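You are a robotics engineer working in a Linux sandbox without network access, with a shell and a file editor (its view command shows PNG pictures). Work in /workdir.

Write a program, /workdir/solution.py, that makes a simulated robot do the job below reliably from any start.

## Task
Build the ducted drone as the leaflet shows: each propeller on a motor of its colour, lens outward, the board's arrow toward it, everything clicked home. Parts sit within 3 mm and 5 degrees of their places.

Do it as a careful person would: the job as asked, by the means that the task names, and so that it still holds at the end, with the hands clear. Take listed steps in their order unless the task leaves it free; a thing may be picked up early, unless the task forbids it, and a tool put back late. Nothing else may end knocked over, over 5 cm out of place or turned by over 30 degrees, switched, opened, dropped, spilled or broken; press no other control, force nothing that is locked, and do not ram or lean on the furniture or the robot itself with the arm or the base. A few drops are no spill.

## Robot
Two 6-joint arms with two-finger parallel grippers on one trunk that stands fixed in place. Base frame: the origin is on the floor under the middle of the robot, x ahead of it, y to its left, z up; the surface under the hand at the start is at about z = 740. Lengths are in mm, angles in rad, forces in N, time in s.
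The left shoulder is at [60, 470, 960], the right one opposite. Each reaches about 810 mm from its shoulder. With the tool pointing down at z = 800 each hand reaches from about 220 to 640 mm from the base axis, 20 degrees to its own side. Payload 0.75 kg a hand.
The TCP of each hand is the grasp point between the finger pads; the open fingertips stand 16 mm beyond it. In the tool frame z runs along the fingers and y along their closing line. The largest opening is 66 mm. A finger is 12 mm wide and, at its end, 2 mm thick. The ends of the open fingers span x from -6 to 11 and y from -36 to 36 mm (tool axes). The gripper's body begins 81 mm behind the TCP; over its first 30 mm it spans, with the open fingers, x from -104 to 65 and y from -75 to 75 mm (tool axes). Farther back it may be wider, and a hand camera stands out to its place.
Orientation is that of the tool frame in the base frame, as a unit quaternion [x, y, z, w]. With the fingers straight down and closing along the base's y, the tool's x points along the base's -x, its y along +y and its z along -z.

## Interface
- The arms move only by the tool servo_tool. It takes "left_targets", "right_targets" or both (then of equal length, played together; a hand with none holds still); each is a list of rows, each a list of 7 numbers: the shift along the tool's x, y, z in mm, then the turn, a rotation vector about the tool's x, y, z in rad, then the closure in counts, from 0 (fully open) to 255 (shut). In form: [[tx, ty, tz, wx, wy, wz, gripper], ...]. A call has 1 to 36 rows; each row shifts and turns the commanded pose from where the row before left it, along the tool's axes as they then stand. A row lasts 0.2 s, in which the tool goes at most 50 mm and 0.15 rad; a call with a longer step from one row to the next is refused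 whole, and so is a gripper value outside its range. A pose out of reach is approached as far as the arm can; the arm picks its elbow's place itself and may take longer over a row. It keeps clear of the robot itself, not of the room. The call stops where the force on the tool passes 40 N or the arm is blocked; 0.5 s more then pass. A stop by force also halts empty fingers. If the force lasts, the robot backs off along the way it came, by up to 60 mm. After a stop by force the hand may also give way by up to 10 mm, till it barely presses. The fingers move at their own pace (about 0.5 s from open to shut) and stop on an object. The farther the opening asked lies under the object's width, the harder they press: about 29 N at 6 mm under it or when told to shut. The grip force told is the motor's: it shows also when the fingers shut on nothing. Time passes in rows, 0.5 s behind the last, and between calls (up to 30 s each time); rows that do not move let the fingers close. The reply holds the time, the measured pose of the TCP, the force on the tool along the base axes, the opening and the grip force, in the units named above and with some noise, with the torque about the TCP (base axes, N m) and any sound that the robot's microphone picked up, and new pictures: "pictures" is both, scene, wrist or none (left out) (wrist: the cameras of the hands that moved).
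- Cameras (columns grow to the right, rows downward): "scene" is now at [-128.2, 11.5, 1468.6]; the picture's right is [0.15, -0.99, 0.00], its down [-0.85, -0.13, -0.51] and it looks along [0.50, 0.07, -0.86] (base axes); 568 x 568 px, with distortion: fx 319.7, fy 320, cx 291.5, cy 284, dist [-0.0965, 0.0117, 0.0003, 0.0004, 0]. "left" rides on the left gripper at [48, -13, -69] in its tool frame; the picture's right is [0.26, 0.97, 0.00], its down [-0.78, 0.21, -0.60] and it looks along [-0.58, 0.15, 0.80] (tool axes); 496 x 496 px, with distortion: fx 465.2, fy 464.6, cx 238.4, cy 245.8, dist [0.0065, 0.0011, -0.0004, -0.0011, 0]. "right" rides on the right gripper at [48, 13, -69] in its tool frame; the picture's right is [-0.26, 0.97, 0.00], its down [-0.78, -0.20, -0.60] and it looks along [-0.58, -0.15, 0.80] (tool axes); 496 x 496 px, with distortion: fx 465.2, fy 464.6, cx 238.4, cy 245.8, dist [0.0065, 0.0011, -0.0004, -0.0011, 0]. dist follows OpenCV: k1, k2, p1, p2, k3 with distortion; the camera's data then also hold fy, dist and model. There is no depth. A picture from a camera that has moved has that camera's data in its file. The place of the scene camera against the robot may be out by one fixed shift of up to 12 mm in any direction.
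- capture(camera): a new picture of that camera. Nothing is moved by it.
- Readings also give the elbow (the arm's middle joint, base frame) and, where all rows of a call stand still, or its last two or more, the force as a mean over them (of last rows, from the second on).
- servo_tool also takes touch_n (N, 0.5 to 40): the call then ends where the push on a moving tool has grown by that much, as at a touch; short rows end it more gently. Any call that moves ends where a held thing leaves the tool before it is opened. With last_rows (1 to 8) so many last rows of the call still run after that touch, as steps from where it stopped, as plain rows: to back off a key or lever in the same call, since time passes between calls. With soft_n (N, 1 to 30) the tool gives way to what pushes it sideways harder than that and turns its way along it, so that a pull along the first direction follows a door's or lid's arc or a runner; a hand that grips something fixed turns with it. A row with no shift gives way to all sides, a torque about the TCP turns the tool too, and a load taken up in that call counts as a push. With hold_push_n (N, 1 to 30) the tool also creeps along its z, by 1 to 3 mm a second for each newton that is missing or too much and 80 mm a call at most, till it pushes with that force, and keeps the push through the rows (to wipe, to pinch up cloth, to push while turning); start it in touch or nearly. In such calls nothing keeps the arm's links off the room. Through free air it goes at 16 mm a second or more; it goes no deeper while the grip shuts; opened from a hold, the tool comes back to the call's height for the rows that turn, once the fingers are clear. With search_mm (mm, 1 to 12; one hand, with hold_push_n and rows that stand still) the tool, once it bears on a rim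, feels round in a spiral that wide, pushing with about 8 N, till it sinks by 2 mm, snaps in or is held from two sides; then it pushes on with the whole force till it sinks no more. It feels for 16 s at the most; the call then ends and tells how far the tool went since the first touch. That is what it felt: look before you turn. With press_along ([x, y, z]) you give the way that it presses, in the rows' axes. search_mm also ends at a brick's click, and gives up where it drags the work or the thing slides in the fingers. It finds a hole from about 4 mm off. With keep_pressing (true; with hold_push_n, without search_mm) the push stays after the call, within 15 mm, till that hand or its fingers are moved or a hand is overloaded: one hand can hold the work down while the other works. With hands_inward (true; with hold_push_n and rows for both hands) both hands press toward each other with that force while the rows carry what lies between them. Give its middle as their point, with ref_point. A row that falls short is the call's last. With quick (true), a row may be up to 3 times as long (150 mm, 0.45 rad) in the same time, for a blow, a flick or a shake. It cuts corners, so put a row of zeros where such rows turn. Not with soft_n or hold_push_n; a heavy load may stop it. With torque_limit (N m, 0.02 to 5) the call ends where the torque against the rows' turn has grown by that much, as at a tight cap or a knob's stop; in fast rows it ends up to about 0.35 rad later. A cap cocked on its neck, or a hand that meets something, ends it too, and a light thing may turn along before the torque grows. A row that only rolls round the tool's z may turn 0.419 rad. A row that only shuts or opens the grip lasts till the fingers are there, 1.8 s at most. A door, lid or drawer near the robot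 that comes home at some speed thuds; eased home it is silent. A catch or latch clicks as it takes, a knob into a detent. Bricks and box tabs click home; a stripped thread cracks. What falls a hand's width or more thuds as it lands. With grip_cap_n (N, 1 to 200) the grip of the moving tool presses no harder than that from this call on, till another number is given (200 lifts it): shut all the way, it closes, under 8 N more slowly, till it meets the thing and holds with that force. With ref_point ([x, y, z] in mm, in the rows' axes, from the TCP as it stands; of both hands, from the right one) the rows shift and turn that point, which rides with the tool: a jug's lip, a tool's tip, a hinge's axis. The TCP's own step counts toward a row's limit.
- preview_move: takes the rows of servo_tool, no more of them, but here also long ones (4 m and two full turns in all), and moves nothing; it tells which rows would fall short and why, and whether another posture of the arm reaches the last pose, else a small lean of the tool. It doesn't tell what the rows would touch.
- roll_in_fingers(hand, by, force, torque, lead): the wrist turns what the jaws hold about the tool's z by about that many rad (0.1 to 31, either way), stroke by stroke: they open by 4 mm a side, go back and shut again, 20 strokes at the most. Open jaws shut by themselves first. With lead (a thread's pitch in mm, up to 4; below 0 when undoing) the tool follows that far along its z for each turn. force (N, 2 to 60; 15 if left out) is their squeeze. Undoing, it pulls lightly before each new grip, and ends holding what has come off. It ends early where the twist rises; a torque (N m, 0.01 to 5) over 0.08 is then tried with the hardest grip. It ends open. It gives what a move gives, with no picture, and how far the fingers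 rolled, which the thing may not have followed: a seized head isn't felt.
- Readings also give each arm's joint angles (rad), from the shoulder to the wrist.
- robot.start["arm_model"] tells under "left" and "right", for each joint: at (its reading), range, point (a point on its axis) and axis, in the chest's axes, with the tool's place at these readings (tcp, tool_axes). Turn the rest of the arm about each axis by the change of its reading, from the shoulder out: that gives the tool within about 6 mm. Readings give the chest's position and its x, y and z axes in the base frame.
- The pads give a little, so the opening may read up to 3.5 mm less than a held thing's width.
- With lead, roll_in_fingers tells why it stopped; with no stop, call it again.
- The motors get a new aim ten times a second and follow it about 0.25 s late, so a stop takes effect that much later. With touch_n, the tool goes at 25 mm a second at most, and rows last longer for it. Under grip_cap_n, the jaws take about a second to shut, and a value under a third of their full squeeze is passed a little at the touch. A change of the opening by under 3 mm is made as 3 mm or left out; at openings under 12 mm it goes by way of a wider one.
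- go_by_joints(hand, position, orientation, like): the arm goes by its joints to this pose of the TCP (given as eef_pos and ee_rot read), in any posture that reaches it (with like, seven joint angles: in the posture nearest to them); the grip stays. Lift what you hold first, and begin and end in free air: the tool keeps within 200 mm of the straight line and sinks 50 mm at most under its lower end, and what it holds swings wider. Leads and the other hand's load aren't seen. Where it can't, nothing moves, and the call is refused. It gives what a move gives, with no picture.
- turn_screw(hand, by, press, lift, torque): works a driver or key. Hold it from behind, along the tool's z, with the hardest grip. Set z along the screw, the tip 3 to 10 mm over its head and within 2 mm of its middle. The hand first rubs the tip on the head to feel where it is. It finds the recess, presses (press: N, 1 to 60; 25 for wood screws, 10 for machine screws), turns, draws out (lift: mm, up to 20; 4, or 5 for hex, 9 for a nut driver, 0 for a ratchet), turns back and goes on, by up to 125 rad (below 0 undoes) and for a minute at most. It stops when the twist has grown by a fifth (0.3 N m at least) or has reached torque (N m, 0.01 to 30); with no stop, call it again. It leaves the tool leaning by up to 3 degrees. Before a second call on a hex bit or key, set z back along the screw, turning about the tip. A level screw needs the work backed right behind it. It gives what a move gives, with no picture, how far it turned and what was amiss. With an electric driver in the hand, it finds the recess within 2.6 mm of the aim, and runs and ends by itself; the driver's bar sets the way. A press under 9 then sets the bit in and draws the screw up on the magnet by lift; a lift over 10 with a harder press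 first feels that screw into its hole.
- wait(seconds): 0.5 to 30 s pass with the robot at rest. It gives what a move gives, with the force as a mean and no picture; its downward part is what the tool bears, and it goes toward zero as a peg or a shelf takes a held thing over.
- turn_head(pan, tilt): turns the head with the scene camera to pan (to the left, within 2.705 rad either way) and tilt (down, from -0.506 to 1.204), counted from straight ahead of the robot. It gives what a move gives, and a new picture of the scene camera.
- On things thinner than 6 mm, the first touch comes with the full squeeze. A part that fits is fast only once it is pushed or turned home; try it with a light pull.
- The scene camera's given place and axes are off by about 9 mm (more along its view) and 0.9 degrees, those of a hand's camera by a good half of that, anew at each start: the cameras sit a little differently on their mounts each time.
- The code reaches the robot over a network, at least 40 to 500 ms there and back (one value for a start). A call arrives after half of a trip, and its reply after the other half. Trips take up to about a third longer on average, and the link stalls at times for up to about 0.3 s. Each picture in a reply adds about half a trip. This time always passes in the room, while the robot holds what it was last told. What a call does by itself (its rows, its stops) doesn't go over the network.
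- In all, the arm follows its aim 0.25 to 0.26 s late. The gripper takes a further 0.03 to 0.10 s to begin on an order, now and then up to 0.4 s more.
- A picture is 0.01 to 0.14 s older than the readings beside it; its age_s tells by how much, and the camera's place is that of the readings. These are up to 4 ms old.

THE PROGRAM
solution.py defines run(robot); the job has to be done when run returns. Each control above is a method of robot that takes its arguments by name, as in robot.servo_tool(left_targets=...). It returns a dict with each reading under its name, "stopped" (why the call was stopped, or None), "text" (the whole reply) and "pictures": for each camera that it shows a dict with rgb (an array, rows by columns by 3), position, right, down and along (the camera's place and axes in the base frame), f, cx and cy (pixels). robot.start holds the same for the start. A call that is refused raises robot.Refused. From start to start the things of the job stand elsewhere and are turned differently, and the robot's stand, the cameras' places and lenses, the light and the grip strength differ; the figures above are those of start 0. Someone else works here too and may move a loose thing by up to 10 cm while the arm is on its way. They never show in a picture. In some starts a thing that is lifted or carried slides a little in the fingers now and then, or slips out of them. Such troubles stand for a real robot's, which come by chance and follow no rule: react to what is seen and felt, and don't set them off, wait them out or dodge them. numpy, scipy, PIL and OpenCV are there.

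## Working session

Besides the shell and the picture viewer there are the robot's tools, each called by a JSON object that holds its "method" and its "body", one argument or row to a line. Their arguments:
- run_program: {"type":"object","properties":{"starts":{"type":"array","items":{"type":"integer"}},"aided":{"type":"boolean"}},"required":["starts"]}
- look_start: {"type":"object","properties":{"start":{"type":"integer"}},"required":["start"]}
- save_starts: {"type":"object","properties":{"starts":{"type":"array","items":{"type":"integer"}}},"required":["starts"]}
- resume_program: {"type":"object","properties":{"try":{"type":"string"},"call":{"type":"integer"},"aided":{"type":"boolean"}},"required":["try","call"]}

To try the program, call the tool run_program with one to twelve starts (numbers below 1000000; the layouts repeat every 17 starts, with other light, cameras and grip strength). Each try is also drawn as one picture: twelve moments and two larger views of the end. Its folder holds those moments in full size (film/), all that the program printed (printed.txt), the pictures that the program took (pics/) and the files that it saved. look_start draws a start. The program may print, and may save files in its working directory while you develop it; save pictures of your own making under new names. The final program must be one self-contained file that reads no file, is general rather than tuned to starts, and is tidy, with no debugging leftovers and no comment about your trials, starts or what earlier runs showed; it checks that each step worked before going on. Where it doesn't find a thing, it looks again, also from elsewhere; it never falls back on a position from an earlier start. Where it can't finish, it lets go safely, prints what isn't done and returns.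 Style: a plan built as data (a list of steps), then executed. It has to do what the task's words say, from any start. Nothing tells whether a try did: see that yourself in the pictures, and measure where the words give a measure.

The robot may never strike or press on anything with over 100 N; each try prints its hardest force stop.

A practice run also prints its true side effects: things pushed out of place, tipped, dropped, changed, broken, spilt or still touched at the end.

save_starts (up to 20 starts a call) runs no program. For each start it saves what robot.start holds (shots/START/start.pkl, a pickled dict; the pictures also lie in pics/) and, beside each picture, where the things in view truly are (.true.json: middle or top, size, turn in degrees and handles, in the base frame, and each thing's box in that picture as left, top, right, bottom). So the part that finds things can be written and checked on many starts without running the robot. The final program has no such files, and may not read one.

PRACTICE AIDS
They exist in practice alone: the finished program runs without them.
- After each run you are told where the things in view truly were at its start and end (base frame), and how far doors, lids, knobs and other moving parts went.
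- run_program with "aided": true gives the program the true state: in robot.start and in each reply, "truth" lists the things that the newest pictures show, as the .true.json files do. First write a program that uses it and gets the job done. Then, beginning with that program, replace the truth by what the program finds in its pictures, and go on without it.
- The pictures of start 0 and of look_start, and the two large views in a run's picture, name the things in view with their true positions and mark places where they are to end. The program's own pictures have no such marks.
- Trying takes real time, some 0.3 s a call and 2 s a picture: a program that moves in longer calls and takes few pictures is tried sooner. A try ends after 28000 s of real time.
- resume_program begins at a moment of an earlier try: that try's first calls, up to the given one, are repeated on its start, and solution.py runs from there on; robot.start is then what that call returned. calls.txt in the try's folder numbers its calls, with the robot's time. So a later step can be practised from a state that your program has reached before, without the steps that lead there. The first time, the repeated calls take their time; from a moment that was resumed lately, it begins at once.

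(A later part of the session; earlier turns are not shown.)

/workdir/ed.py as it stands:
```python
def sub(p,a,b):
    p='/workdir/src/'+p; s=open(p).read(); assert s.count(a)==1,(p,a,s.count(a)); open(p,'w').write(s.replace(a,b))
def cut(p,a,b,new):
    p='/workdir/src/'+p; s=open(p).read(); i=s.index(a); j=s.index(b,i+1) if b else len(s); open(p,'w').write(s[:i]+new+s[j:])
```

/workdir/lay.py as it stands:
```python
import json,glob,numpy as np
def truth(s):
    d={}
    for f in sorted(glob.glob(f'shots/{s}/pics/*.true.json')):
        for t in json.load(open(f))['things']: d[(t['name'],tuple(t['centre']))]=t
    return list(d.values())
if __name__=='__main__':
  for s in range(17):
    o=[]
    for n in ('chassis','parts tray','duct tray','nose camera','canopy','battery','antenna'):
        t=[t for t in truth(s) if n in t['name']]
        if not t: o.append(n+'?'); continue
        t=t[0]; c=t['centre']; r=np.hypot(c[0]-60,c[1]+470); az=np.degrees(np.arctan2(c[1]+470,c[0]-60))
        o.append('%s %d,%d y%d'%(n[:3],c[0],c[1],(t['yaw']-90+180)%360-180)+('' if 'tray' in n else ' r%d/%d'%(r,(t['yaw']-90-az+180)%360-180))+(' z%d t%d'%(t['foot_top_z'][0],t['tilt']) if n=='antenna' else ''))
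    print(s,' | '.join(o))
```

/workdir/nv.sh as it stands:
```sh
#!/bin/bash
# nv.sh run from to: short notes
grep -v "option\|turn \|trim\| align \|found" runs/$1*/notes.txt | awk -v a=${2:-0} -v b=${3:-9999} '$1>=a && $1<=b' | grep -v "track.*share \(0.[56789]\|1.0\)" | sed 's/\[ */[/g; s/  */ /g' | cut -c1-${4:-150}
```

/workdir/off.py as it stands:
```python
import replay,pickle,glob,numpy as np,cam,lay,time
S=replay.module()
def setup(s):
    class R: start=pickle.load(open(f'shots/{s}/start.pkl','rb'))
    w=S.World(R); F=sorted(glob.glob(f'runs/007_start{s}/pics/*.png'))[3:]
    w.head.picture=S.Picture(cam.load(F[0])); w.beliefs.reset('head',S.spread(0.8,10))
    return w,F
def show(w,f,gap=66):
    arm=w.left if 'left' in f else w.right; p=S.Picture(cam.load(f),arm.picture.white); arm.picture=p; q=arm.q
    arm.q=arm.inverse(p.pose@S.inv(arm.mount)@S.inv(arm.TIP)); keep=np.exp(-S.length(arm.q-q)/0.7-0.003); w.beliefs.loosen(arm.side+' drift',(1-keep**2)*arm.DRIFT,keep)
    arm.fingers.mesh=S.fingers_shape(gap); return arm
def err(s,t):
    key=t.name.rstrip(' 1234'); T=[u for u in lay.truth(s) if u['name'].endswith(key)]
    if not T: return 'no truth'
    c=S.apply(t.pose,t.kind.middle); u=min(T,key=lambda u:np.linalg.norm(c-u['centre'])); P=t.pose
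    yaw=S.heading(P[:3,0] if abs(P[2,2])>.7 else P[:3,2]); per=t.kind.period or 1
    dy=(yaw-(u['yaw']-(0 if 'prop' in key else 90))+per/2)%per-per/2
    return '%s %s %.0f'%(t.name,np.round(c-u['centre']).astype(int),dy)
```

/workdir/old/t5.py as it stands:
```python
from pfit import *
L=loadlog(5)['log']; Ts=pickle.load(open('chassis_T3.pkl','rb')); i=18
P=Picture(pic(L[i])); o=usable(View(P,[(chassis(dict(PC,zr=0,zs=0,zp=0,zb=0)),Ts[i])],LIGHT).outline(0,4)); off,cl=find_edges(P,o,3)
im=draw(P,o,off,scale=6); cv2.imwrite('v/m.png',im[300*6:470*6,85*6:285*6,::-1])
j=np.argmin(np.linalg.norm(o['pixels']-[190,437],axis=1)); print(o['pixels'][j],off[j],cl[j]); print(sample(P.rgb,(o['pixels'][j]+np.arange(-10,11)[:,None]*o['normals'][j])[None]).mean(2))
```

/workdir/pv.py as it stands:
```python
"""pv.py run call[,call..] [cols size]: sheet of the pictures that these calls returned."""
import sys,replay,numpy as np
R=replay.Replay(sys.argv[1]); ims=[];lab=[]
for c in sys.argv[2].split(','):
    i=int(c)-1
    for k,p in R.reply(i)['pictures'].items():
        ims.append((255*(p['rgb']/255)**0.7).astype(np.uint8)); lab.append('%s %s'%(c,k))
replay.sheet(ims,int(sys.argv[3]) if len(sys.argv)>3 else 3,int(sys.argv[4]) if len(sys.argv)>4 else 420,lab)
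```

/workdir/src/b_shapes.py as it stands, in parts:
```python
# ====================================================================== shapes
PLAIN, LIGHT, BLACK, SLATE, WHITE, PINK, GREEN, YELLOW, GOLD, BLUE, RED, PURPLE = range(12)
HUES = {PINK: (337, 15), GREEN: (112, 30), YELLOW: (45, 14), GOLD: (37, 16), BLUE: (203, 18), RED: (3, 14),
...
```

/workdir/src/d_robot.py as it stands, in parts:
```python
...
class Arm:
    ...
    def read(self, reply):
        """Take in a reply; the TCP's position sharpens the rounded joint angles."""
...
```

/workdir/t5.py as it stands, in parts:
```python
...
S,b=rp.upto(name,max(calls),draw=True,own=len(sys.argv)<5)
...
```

View /workdir/v/m.png

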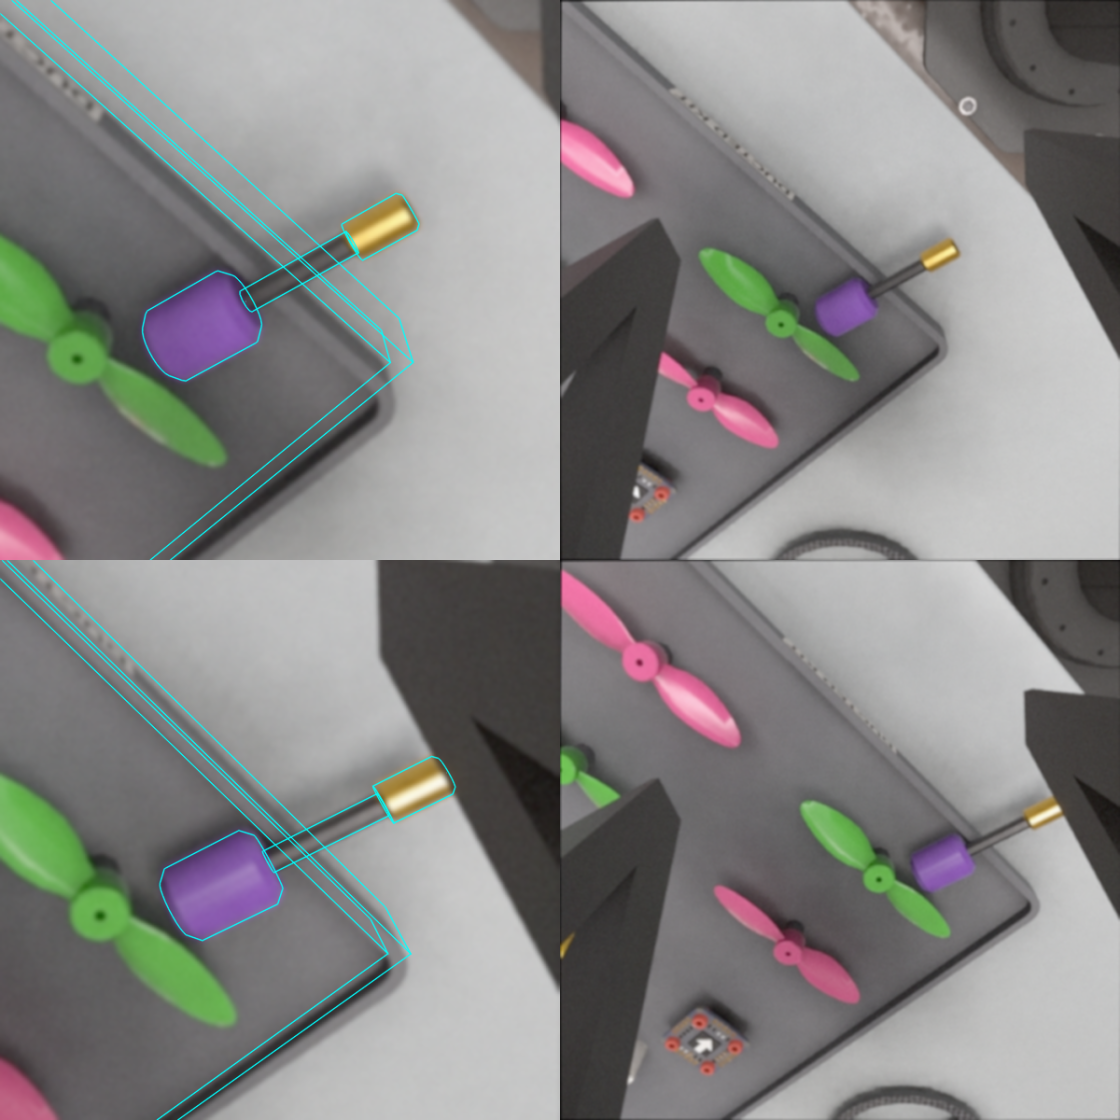

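```bash
cd /workdir; python - <<'E'
import lay,json
for s in (0,1,3):
    for t in lay.truth(s):
        if 'tray' in t['name'] or 'antenna' in t['name'] or 'leaf' in t['name']: print(s,{k:v for k,v in t.items() if k not in('box',)})
E
python lay.py; cat t6.py t5.py
```

```text
0 {'name': 'tail antenna', 'centre': [295.0, -133.0, 753.0], 'size': [16.0, 16.0, 55.0], 'yaw': 77.0, 'tilt': 90, 'foot_top_z': [744.0, 763.0]}
0 {'name': 'small parts tray', 'centre': [442.0, -203.0, 749.0], 'size': [220.0, 290.0, 18.0], 'yaw': -90.0, 'tilt': 0, 'foot_top_z': [740.0, 758.0]}
0 {'name': 'duct tray', 'centre': [441.0, 332.0, 745.0], 'size': [250.0, 250.0, 11.0], 'yaw': -107.0, 'tilt': 0, 'foot_top_z': [740.0, 751.0]}
1 {'name': 'tail antenna', 'centre': [388.0, -32.0, 748.0], 'size': [16.0, 16.0, 55.0], 'yaw': 101.0, 'tilt': 90, 'foot_top_z': [738.0, 757.0]}
1 {'name': 'small parts tray', 'centre': [403.0, -163.0, 749.0], 'size': [220.0, 290.0, 18.0], 'yaw': -98.0, 'tilt': 0, 'foot_top_z': [740.0, 758.0]}
1 {'name': 'duct tray', 'centre': [392.0, 363.0, 745.0], 'size': [250.0, 250.0, 11.0], 'yaw': -92.0, 'tilt': 0, 'foot_top_z': [740.0, 751.0]}
3 {'name': 'tail antenna', 'centre': [469.0, -111.0, 754.0], 'size': [16.0, 16.0, 55.0], 'yaw': 51.0, 'tilt': 102, 'foot_top_z': [740.0, 767.0]}
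3 {'name': 'small parts tray', 'centre': [493.0, -218.0, 749.0], 'size': [220.0, 290.0, 18.0], 'yaw': -79.0, 'tilt': 0, 'foot_top_z': [740.0, 758.0]}
3 {'name': 'duct tray', 'centre': [489.0, 347.0, 745.0], 'size': [250.0, 250.0, 11.0], 'yaw': -95.0, 'tilt': 0, 'foot_top_z': [740.0, 751.0]}
0 cha 485,48 y179 r670/128 | par 442,-203 y-180 | duc 441,332 y163 | nos 442,-207 y-180 r463/145 | can 519,-172 y-2 r547/-34 | bat 552,-238 y106 r543/80 | ant 295,-133 y-13 r410/-68 z744 t90
1 cha 432,104 y178 r684/120 | par 403,-163 y172 | duc 392,363 y178 | nos 410,-188 y38 r449/0 | can 481,-162 y-96 r521/-132 | bat 499,-244 y-2 r493/-29 | ant 388,-32 y11 r547/-42 z738 t90
2 cha 426,55 y-171 r639/133 | par 396,-221 y177 | duc 392,355 y175 | nos 454,-275 y95 r439/68 | can 498,-164 y135 r534/100 | bat 571,-285 y-145 r543/-164 | ant 348,-90 y-177 r476/130 z738 t90
3 cha 553,49 y-69 r715/-115 | par 493,-218 y-169 | duc 489,347 y175 | nos 527,-118 y17 r584/-20 | can 566,-155 y-169 r596/159 | bat 612,-266 y145 r588/124 | ant 469,-111 y-39 r544/-80 z740 t102
4 cha 519,-21 y-64 r642/-108 | par 437,-291 y179 | duc 437,257 y-179 | nos 478,-295 y-121 r453/-143 | can 641,-245 y97 r623/75 | bat 529,-275 y-91 r507/-113 | ant 382,-411 y-162 r327/-172 z739 t99
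5 cha 510,-33 y117 r627/72 | par 453,-349 y179 | duc 449,247 y175 | nos 476,-346 y-169 r434/174 | can 538,-303 y179 r506/159 | bat 562,-366 y49 r512/37 | ant 278,-259 y96 r303/51 z738 t90
6 cha 479,36 y-88 r656/-138 | par 435,-251 y-178 | duct tray? | nos 457,-274 y90 r442/63 | can 518,-201 y-178 r531/151 | bat 548,-273 y-55 r526/-76 | ant 289,-329 y91 r268/59 z745 t90
7 cha 537,36 y90 r695/43 | par 487,-226 y175 | duc 505,312 y178 | nos 486,-230 y175 r488/145 | can 574,-150 y0 r605/-31 | bat 671,-134 y-105 r697/-133 | ant 482,-92 y-171 r566/147 z738 t90
8 cha 516,8 y-107 r660/-153 | par 450,-262 y-180 | duc 443,303 y-176 | nos 295,-353 y9 r262/-17 | can 666,-198 y61 r664/36 | bat 522,-317 y-158 r486/-176 | ant 363,-388 y176 r313/160 z738 t90
9 cha 502,79 y-178 r704/130 | par 450,-212 y-168 | duc 440,351 y169 | nos 501,-230 y-63 r502/-91 | can 500,-132 y-78 r554/-115 | bat 612,-80 y-107 r675/-142 | ant 523,-281 y-89 r500/-111 z745 t90
10 cha 467,13 y177 r631/127 | par 400,-262 y-180 | duc 401,302 y-180 | nos 432,-345 y165 r392/146 | can 484,-214 y-180 r495/148 | bat 590,-171 y-58 r608/-87 | ant 309,-148 y-94 r407/-146 z739 t99
11 cha 568,27 y-172 r710/143 | par 494,-274 y178 | duc 488,310 y174 | nos 495,-300 y35 r467/13 | can 599,-211 y1 r597/-24 | bat 588,-303 y-109 r553/-126 | ant 429,-139 y-173 r495/145 z738 t90
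12 cha 499,-38 y90 r615/45 | par 450,-312 y-180 | duc 440,241 y-165 | nos 502,-310 y-159 r470/-178 | can 537,-245 y-13 r527/-38 | bat 660,-268 y-105 r633/-123 | ant 512,-437 y173 r453/168 z738 t90
13 cha 532,47 y-74 r700/-121 | par 450,-212 y-180 | duc 440,338 y-177 | nos 468,-219 y160 r479/128 | can 534,-164 y-180 r564/147 | bat 713,-215 y-74 r701/-95 | ant 293,-111 y85 r427/27 z738 t90
14 cha 481,-9 y171 r624/123 | par 450,-262 y-180 | duc 448,272 y-177 | nos 282,-270 y126 r298/83 | can 541,-290 y-127 r513/-147 | bat 711,-299 y21 r673/6 | ant 474,-387 y159 r422/147 z740 t90
15 cha 516,13 y73 r664/26 | par 444,-260 y-178 | duct tray? | nos 444,-264 y-178 r435/153 | can 651,-228 y103 r638/80 | bat 528,-263 y39 r511/15 | ant 454,-302 y-79 r428/-102 z745 t90
16 cha 455,94 y172 r688/117 | par 400,-162 y-180 | duc 393,358 y-178 | nos 241,-288 y-83 r256/-128 | can 484,-114 y-180 r553/139 | bat 609,-136 y-98 r642/-129 | ant 455,-158 y-137 r503/-175 z745 t90
import rp,replay,numpy as np
snaps={}
def hook(S,i):
    if i in (6,7,8,10):
        w=S.OPT['b'].world; arm=w.right; a=w.things['antenna']
        snaps[i]=(arm.picture,arm.camera,w.trays[0].pose,a.pose if a.guess is not None else None)
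S,b=rp.upto('010_start0',12,hook=hook)
ims=[]
for i in 8,10:
    pic,cam,C,A=snaps[i]
    ims.append(rp.overlay(S,None,[S.ANTENNA.mesh.moved(A),S.join([S.box(145,110,0,18,0),S.box(142,107,5,18,0)]).moved(C)],S.apply(A,(0,0,27)),130,600,cam=cam,pic=pic))
    ims.append(rp.overlay(S,None,[],None,248,600,cam=cam,pic=pic))
replay.sheet(ims,2,560)
import rp,replay,sys
name,key=sys.argv[1],sys.argv[2]; calls=list(map(int,sys.argv[3].split(',')))
S,b=rp.upto(name,max(calls),draw=True,own=len(sys.argv)<5)
seen={}
for e in S.DRAW:
    if key in e[1] and e[0] in calls and e[2]!='  option': seen.setdefault(e[0],e)
replay.sheet(replay.drawn(list(seen.values())),3,420)
```

```bash
cd /workdir; ./nv.sh 010_start15 0 999 170 | grep -n -i "canopy\|SETBACK\|STEP" | head -50
```

```text
1: 0 STEP look over the table time 0
7: 11 STEP slide the chassis within easy reach time 48
10: 20 STEP fit the canopy time 80
11: 20 transfer canopy inf None
13: 24 track right canopy share 0.36 hits 41 odd 0.1 blur 3/1 [0.02 -0.05 -0.08 0.13 0.02 0.08] (652.0 -233.5 740.7) yaw 103.2 tilt 0.4
14: 24 track right canopy share 0.36 hits 41 odd 0.0 blur 15/9 [0.01 -0.03 -0.12 0.18 -0. 0.21] (652.1 -233.5 740.6) yaw 103.2 tilt 0.5
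15: 24 track right canopy share 0.34 hits 41 odd 2.9 blur 59/63 [0.65 -0.89 -0.48 -1.42 0.9 -3.4 ] (649.3 -235.4 743.1) yaw 102.8 tilt 1.3
16: 24 SETBACK the canopy is not where it was
17: 28 transfer canopy inf None
19: 28 SETBACK no hand can take the canopy
20: 32 transfer canopy inf None
22: 32 SETBACK no hand can take the canopy
```

```bash
cd /workdir; python t5.py 010_start15 canopy 8,9,10,11,22,23,24 && python pv.py 010_start15 22,23,24 3 420 && cp v/m.png v/m2.png && python t5.py 010_start15 canopy 8,9,10,11,22,23,24 && python -c "
import cv2,numpy as np
a=cv2.imread('v/m.png');b=cv2.imread('v/m2.png');print(a.shape,b.shape)
cv2.imwrite('v/m.png',np.vstack([a,b]))"; grep -n "canopy" runs/010_start15/notes.txt | head -30 | cut -c1-170
```

```text
24 fit the canopy SETBACK the canopy is not where it was
24 fit the canopy SETBACK the canopy is not where it was
(840, 1260, 3) (420, 1260, 3)
70:  7      option right canopy share 0.08 hits 3 odd 0.8 blur 19/3 [ 0.24 -2.02  4.44  0.64 -2.37 -0.98] (627.2 -112.7 739.9) yaw 11.5 tilt 0.1
71:  7      option right canopy share 0.00 hits 0 odd 0.0 blur 0/0 [ 0. -0. -0.  0. -0. -0.] (649.6 -93.2 740.0) yaw 122.7 tilt 0.0
72:  7      option right canopy share 0.02 hits 2 odd 1.9 blur 19/3 [ 0.12 -0.77  1.73 12.    2.68  0.35] (601.5 -107.6 740.0) yaw 6.3 tilt 0.0
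73:  7      option right canopy share 0.00 hits 0 odd 29.7 blur 20/1 [-2.06 -0.69 -0.25 -2.5   9.57 -5.63] (643.8 -92.7 749.2) yaw 90.1 tilt 2.2
74:  7      option right canopy share 0.05 hits 2 odd 0.1 blur 20/3 [ 0.01 -0.05  0.09 -3.39 -0.01  0.16] (624.6 -112.6 740.1) yaw 24.4 tilt 0.0
75:  7      option right canopy share 0.09 hits 6 odd 5.3 blur 22/5 [ -0.68   5.09 -11.3   -7.79  -1.43  -0.14] (544.0 -129.9 740.1) yaw 12.4 tilt 0.1
76:  7      option right canopy share 0.10 hits 15 odd 3.4 blur 22/3 [ 0.53 -3.03  6.65 11.09  2.49  0.48] (531.8 -119.7 739.9) yaw 10.7 tilt 0.0
77:  7      option right canopy share 0.10 hits 11 odd 22.6 blur 22/3 [-0.02 -1.42  3.73 27.33 20.32  6.57] (512.8 -64.0 740.6) yaw 134.0 tilt 0.4
78:  7      option right canopy share 0.14 hits 13 odd 0.2 blur 22/3 [-0.19  1.   -2.27  2.2  -0.14 -0.2 ] (511.8 -101.0 740.0) yaw 134.5 tilt 0.0
79:  7      option right canopy share 0.09 hits 13 odd 2.5 blur 22/3 [ 0.14 -0.87  1.82 11.75  4.6   1.24] (526.6 -121.0 740.0) yaw 10.0 tilt 0.0
80:  7      option right canopy share 0.00 hits 0 odd 54.0 blur 35/1 [  2.19  -5.97  -3.24 -20.44  -8.07   1.06] (401.5 -114.8 755.7) yaw -149.8 tilt 87.8
81:  7      option right canopy share 0.00 hits 0 odd 0.0 blur 31/3 [ 0. -0.  0. -0.  0. -0.] (382.7 -92.5 759.1) yaw 24.0 tilt 90.0
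82:  7      option right canopy share 0.20 hits 9 odd 0.3 blur 31/11 [-0.22  1.37 -3.07  0.3  -0.14 -0.08] (381.8 -95.6 759.1) yaw 21.4 tilt 90.0
83:  7      option right canopy share 0.05 hits 3 odd 0.2 blur 33/17 [-0.14  0.76 -1.69  2.    1.33  0.44] (429.0 -111.5 759.1) yaw 139.9 tilt 90.0
84:  7      option right canopy share 0.09 hits 5 odd 2.4 blur 33/21 [-0.62  3.65 -7.99 -0.33  2.89  1.37] (430.1 -110.8 759.1) yaw 140.8 tilt 90.0
85:  7      option right canopy share 0.00 hits 0 odd 0.0 blur 0/0 [ 0.  0.  0. -0. -0. -0.] (606.2 -101.7 759.1) yaw 16.4 tilt 90.0
86:  7      option right canopy share 0.00 hits 0 odd 117.1 blur 21/3 [-3.65 -5.71  9.69 -6.7  16.73 -9.43] (609.9 -101.6 774.8) yaw -68.2 tilt 89.0
87:  7      option right canopy share 0.24 hits 5 odd 0.0 blur 18/5 [ 0.02 -0.13  0.29  0.44 -0.06 -0.05] (616.4 -89.9 766.2) yaw 40.6 tilt 180.0
88:  7      option right canopy share 0.11 hits 2 odd 0.0 blur 18/5 [-0.03  0.32 -0.7   1.31 -0.2  -0.15] (621.3 -83.1 766.2) yaw -130.1 tilt 180.0
89:  7      option right canopy share 0.11 hits 2 odd 0.2 blur 18/5 [-0.11  1.05 -2.36  0.52 -0.04 -0.04] (617.4 -88.8 766.2) yaw 51.7 tilt 179.9
90:  7      option right canopy share 0.38 hits 20 odd 0.2 blur 25/5 [-0.11  0.82 -1.84 -0.87 -1.24 -0.5 ] (513.5 -118.9 759.1) yaw -81.9 tilt 90.0
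91:  7      option right canopy share 0.17 hits 5 odd 0.4 blur 23/5 [-0.16  0.83 -1.99 -1.33  2.71  1.27] (499.8 -108.9 759.2) yaw 40.3 tilt 90.0
92:  7      option right canopy share 0.31 hits 11 odd 0.1 blur 23/5 [ 0.08 -0.42  0.94  0.48  1.08  0.43] (501.4 -109.9 759.1) yaw 49.3 tilt 90.0
93:  7      option right canopy share 0.22 hits 8 odd 0.2 blur 23/5 [-0.21  1.07 -2.52  0.66  0.35  0.11] (500.5 -110.6 759.1) yaw 47.0 tilt 90.0
94:  7      option right canopy share 0.21 hits 7 odd 0.2 blur 23/5 [-0.09  0.53 -1.27 -1.45  1.94  0.94] (497.0 -109.8 759.1) yaw 33.4 tilt 90.0
96:  8      option right canopy share 0.00 hits 0 odd 118.5 blur 19/3 [ -3.86   2.32 -10.07 -23.38  17.83 -16.05] (800.1 -298.8 763.5) yaw 9.6 tilt 5.7
97:  8      option right canopy share 0.47 hits 34 odd 0.6 blur 20/3 [-0.07  1.57 -2.28  3.02  2.69  1.18] (723.0 -117.0 740.7) yaw 96.4 tilt 0.1
98:  8      option right canopy share 0.46 hits 33 odd 0.6 blur 20/3 [-0.12 -2.16  3.33 -1.33  2.5   1.25] (723.5 -119.3 740.5) yaw 96.8 tilt 0.3
99:  8      option right canopy share 0.42 hits 22 odd 2.1 blur 21/3 [-0.19  0.11  0.2  12.66  2.09  0.16] (706.7 -104.3 741.2) yaw 7.1 tilt 0.3
100:  8      option right canopy share 0.36 hits 20 odd 2.3 blur 21/3 [-0.2  -3.7   5.82  6.91  2.04  0.48] (707.7 -109.1 740.9) yaw 7.5 tilt 0.5
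```

View /workdir/v/m.png

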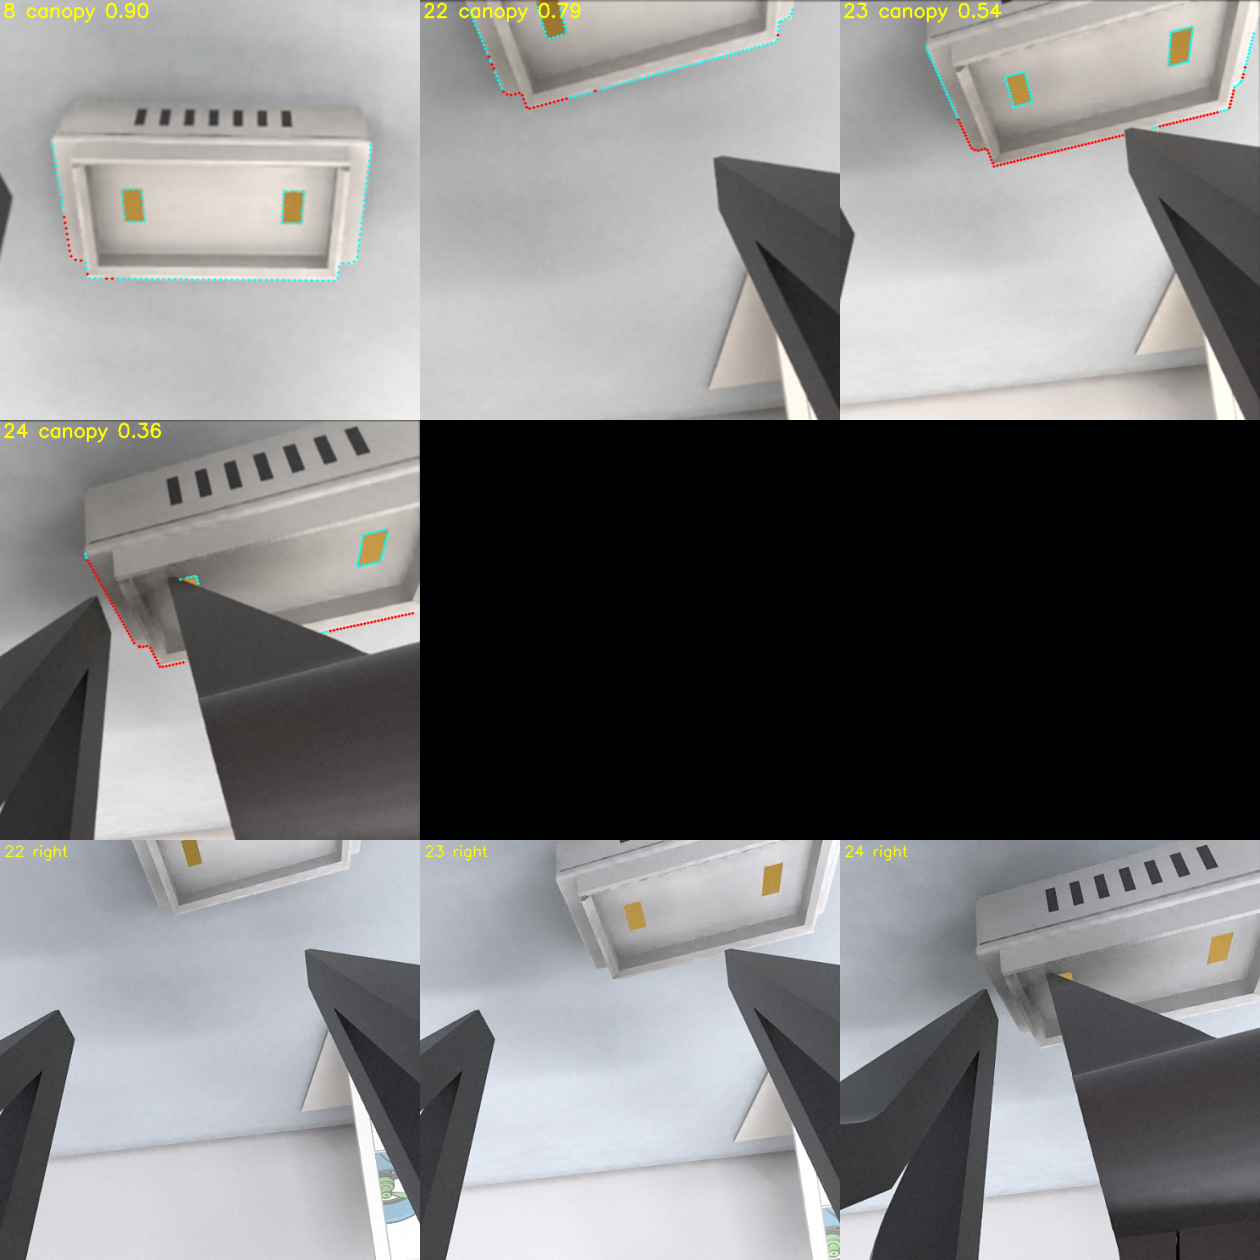

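```bash
cd /workdir; python - <<'E'
from ed import *
# materials
sub('b_shapes.py','' ,'') if False else None
sub('a_geometry.py','PLAIN, LIGHT','PLAIN, LIGHT') if False else None
import re
s=open('src/b_shapes.py').read()
print(s[:400])
E
head -c 300 src/c_s_kinds.py; cat s2.py
```

```text
# ====================================================================== shapes
PLAIN, LIGHT, BLACK, SLATE, WHITE, PINK, GREEN, YELLOW, GOLD, BLUE, RED, PURPLE = range(12)
HUES = {PINK: (337, 15), GREEN: (112, 30), YELLOW: (45, 14), GOLD: (37, 16), BLUE: (203, 18), RED: (3, 14),
        PURPLE: (272, 24)}
SHADES = {BLACK: 0, SLATE: 1, LIGHT: 2, WHITE: 3}


class Mesh:
    """Quads with a material 
# ====================================================================== kinds of things
class Grasp:
    """The fingers' pose in a part's frame, the width they shut on, the opening to come with, and how poor a choice it is."""

    def __init__(self, tip, width, gap, cost):
        self.tip, self.wfrom off import *
import sys
S.OPT['draw']=True
for s in map(int,sys.argv[1:]):
    w,F=setup(s); t0=time.time(); o=[]; H=w.head
    for a in w.arms: w.track(a,a.fingers,())
    for n,y in (('parts tray',-250),('duct tray',310),('chassis',30),('duct 1',310),('duct 2',310),('duct 3',310),('duct 4',310)):
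        t=w.things[n]; ok=w.search(H,t,w.spots(H,t,np.array([450,y,740]))); o.append(err(s,t)+' %.2f'%S.DEBUG['result'].share if ok else n+' MISSING')
    w.measure_edge(); print(s,'%.1fs'%(time.time()-t0),' | '.join(o),np.array(w.edge))
    for f in [f for f in F if 'right' in f][-2:]:
        arm=show(w,f); o=[]; t0=time.time(); o.append(str(w.track(arm,w.trays[0],())))
        for t in w.things.values():
            if t.guess is None:
                ok=w.search(arm,t,w.spots(arm,t,w.trays[0].middle)[:3])
                if ok: o.append(err(s,t)+' %.2f'%S.DEBUG['result'].share)
        print('    %.1fs'%(time.time()-t0),' | '.join(o))
```

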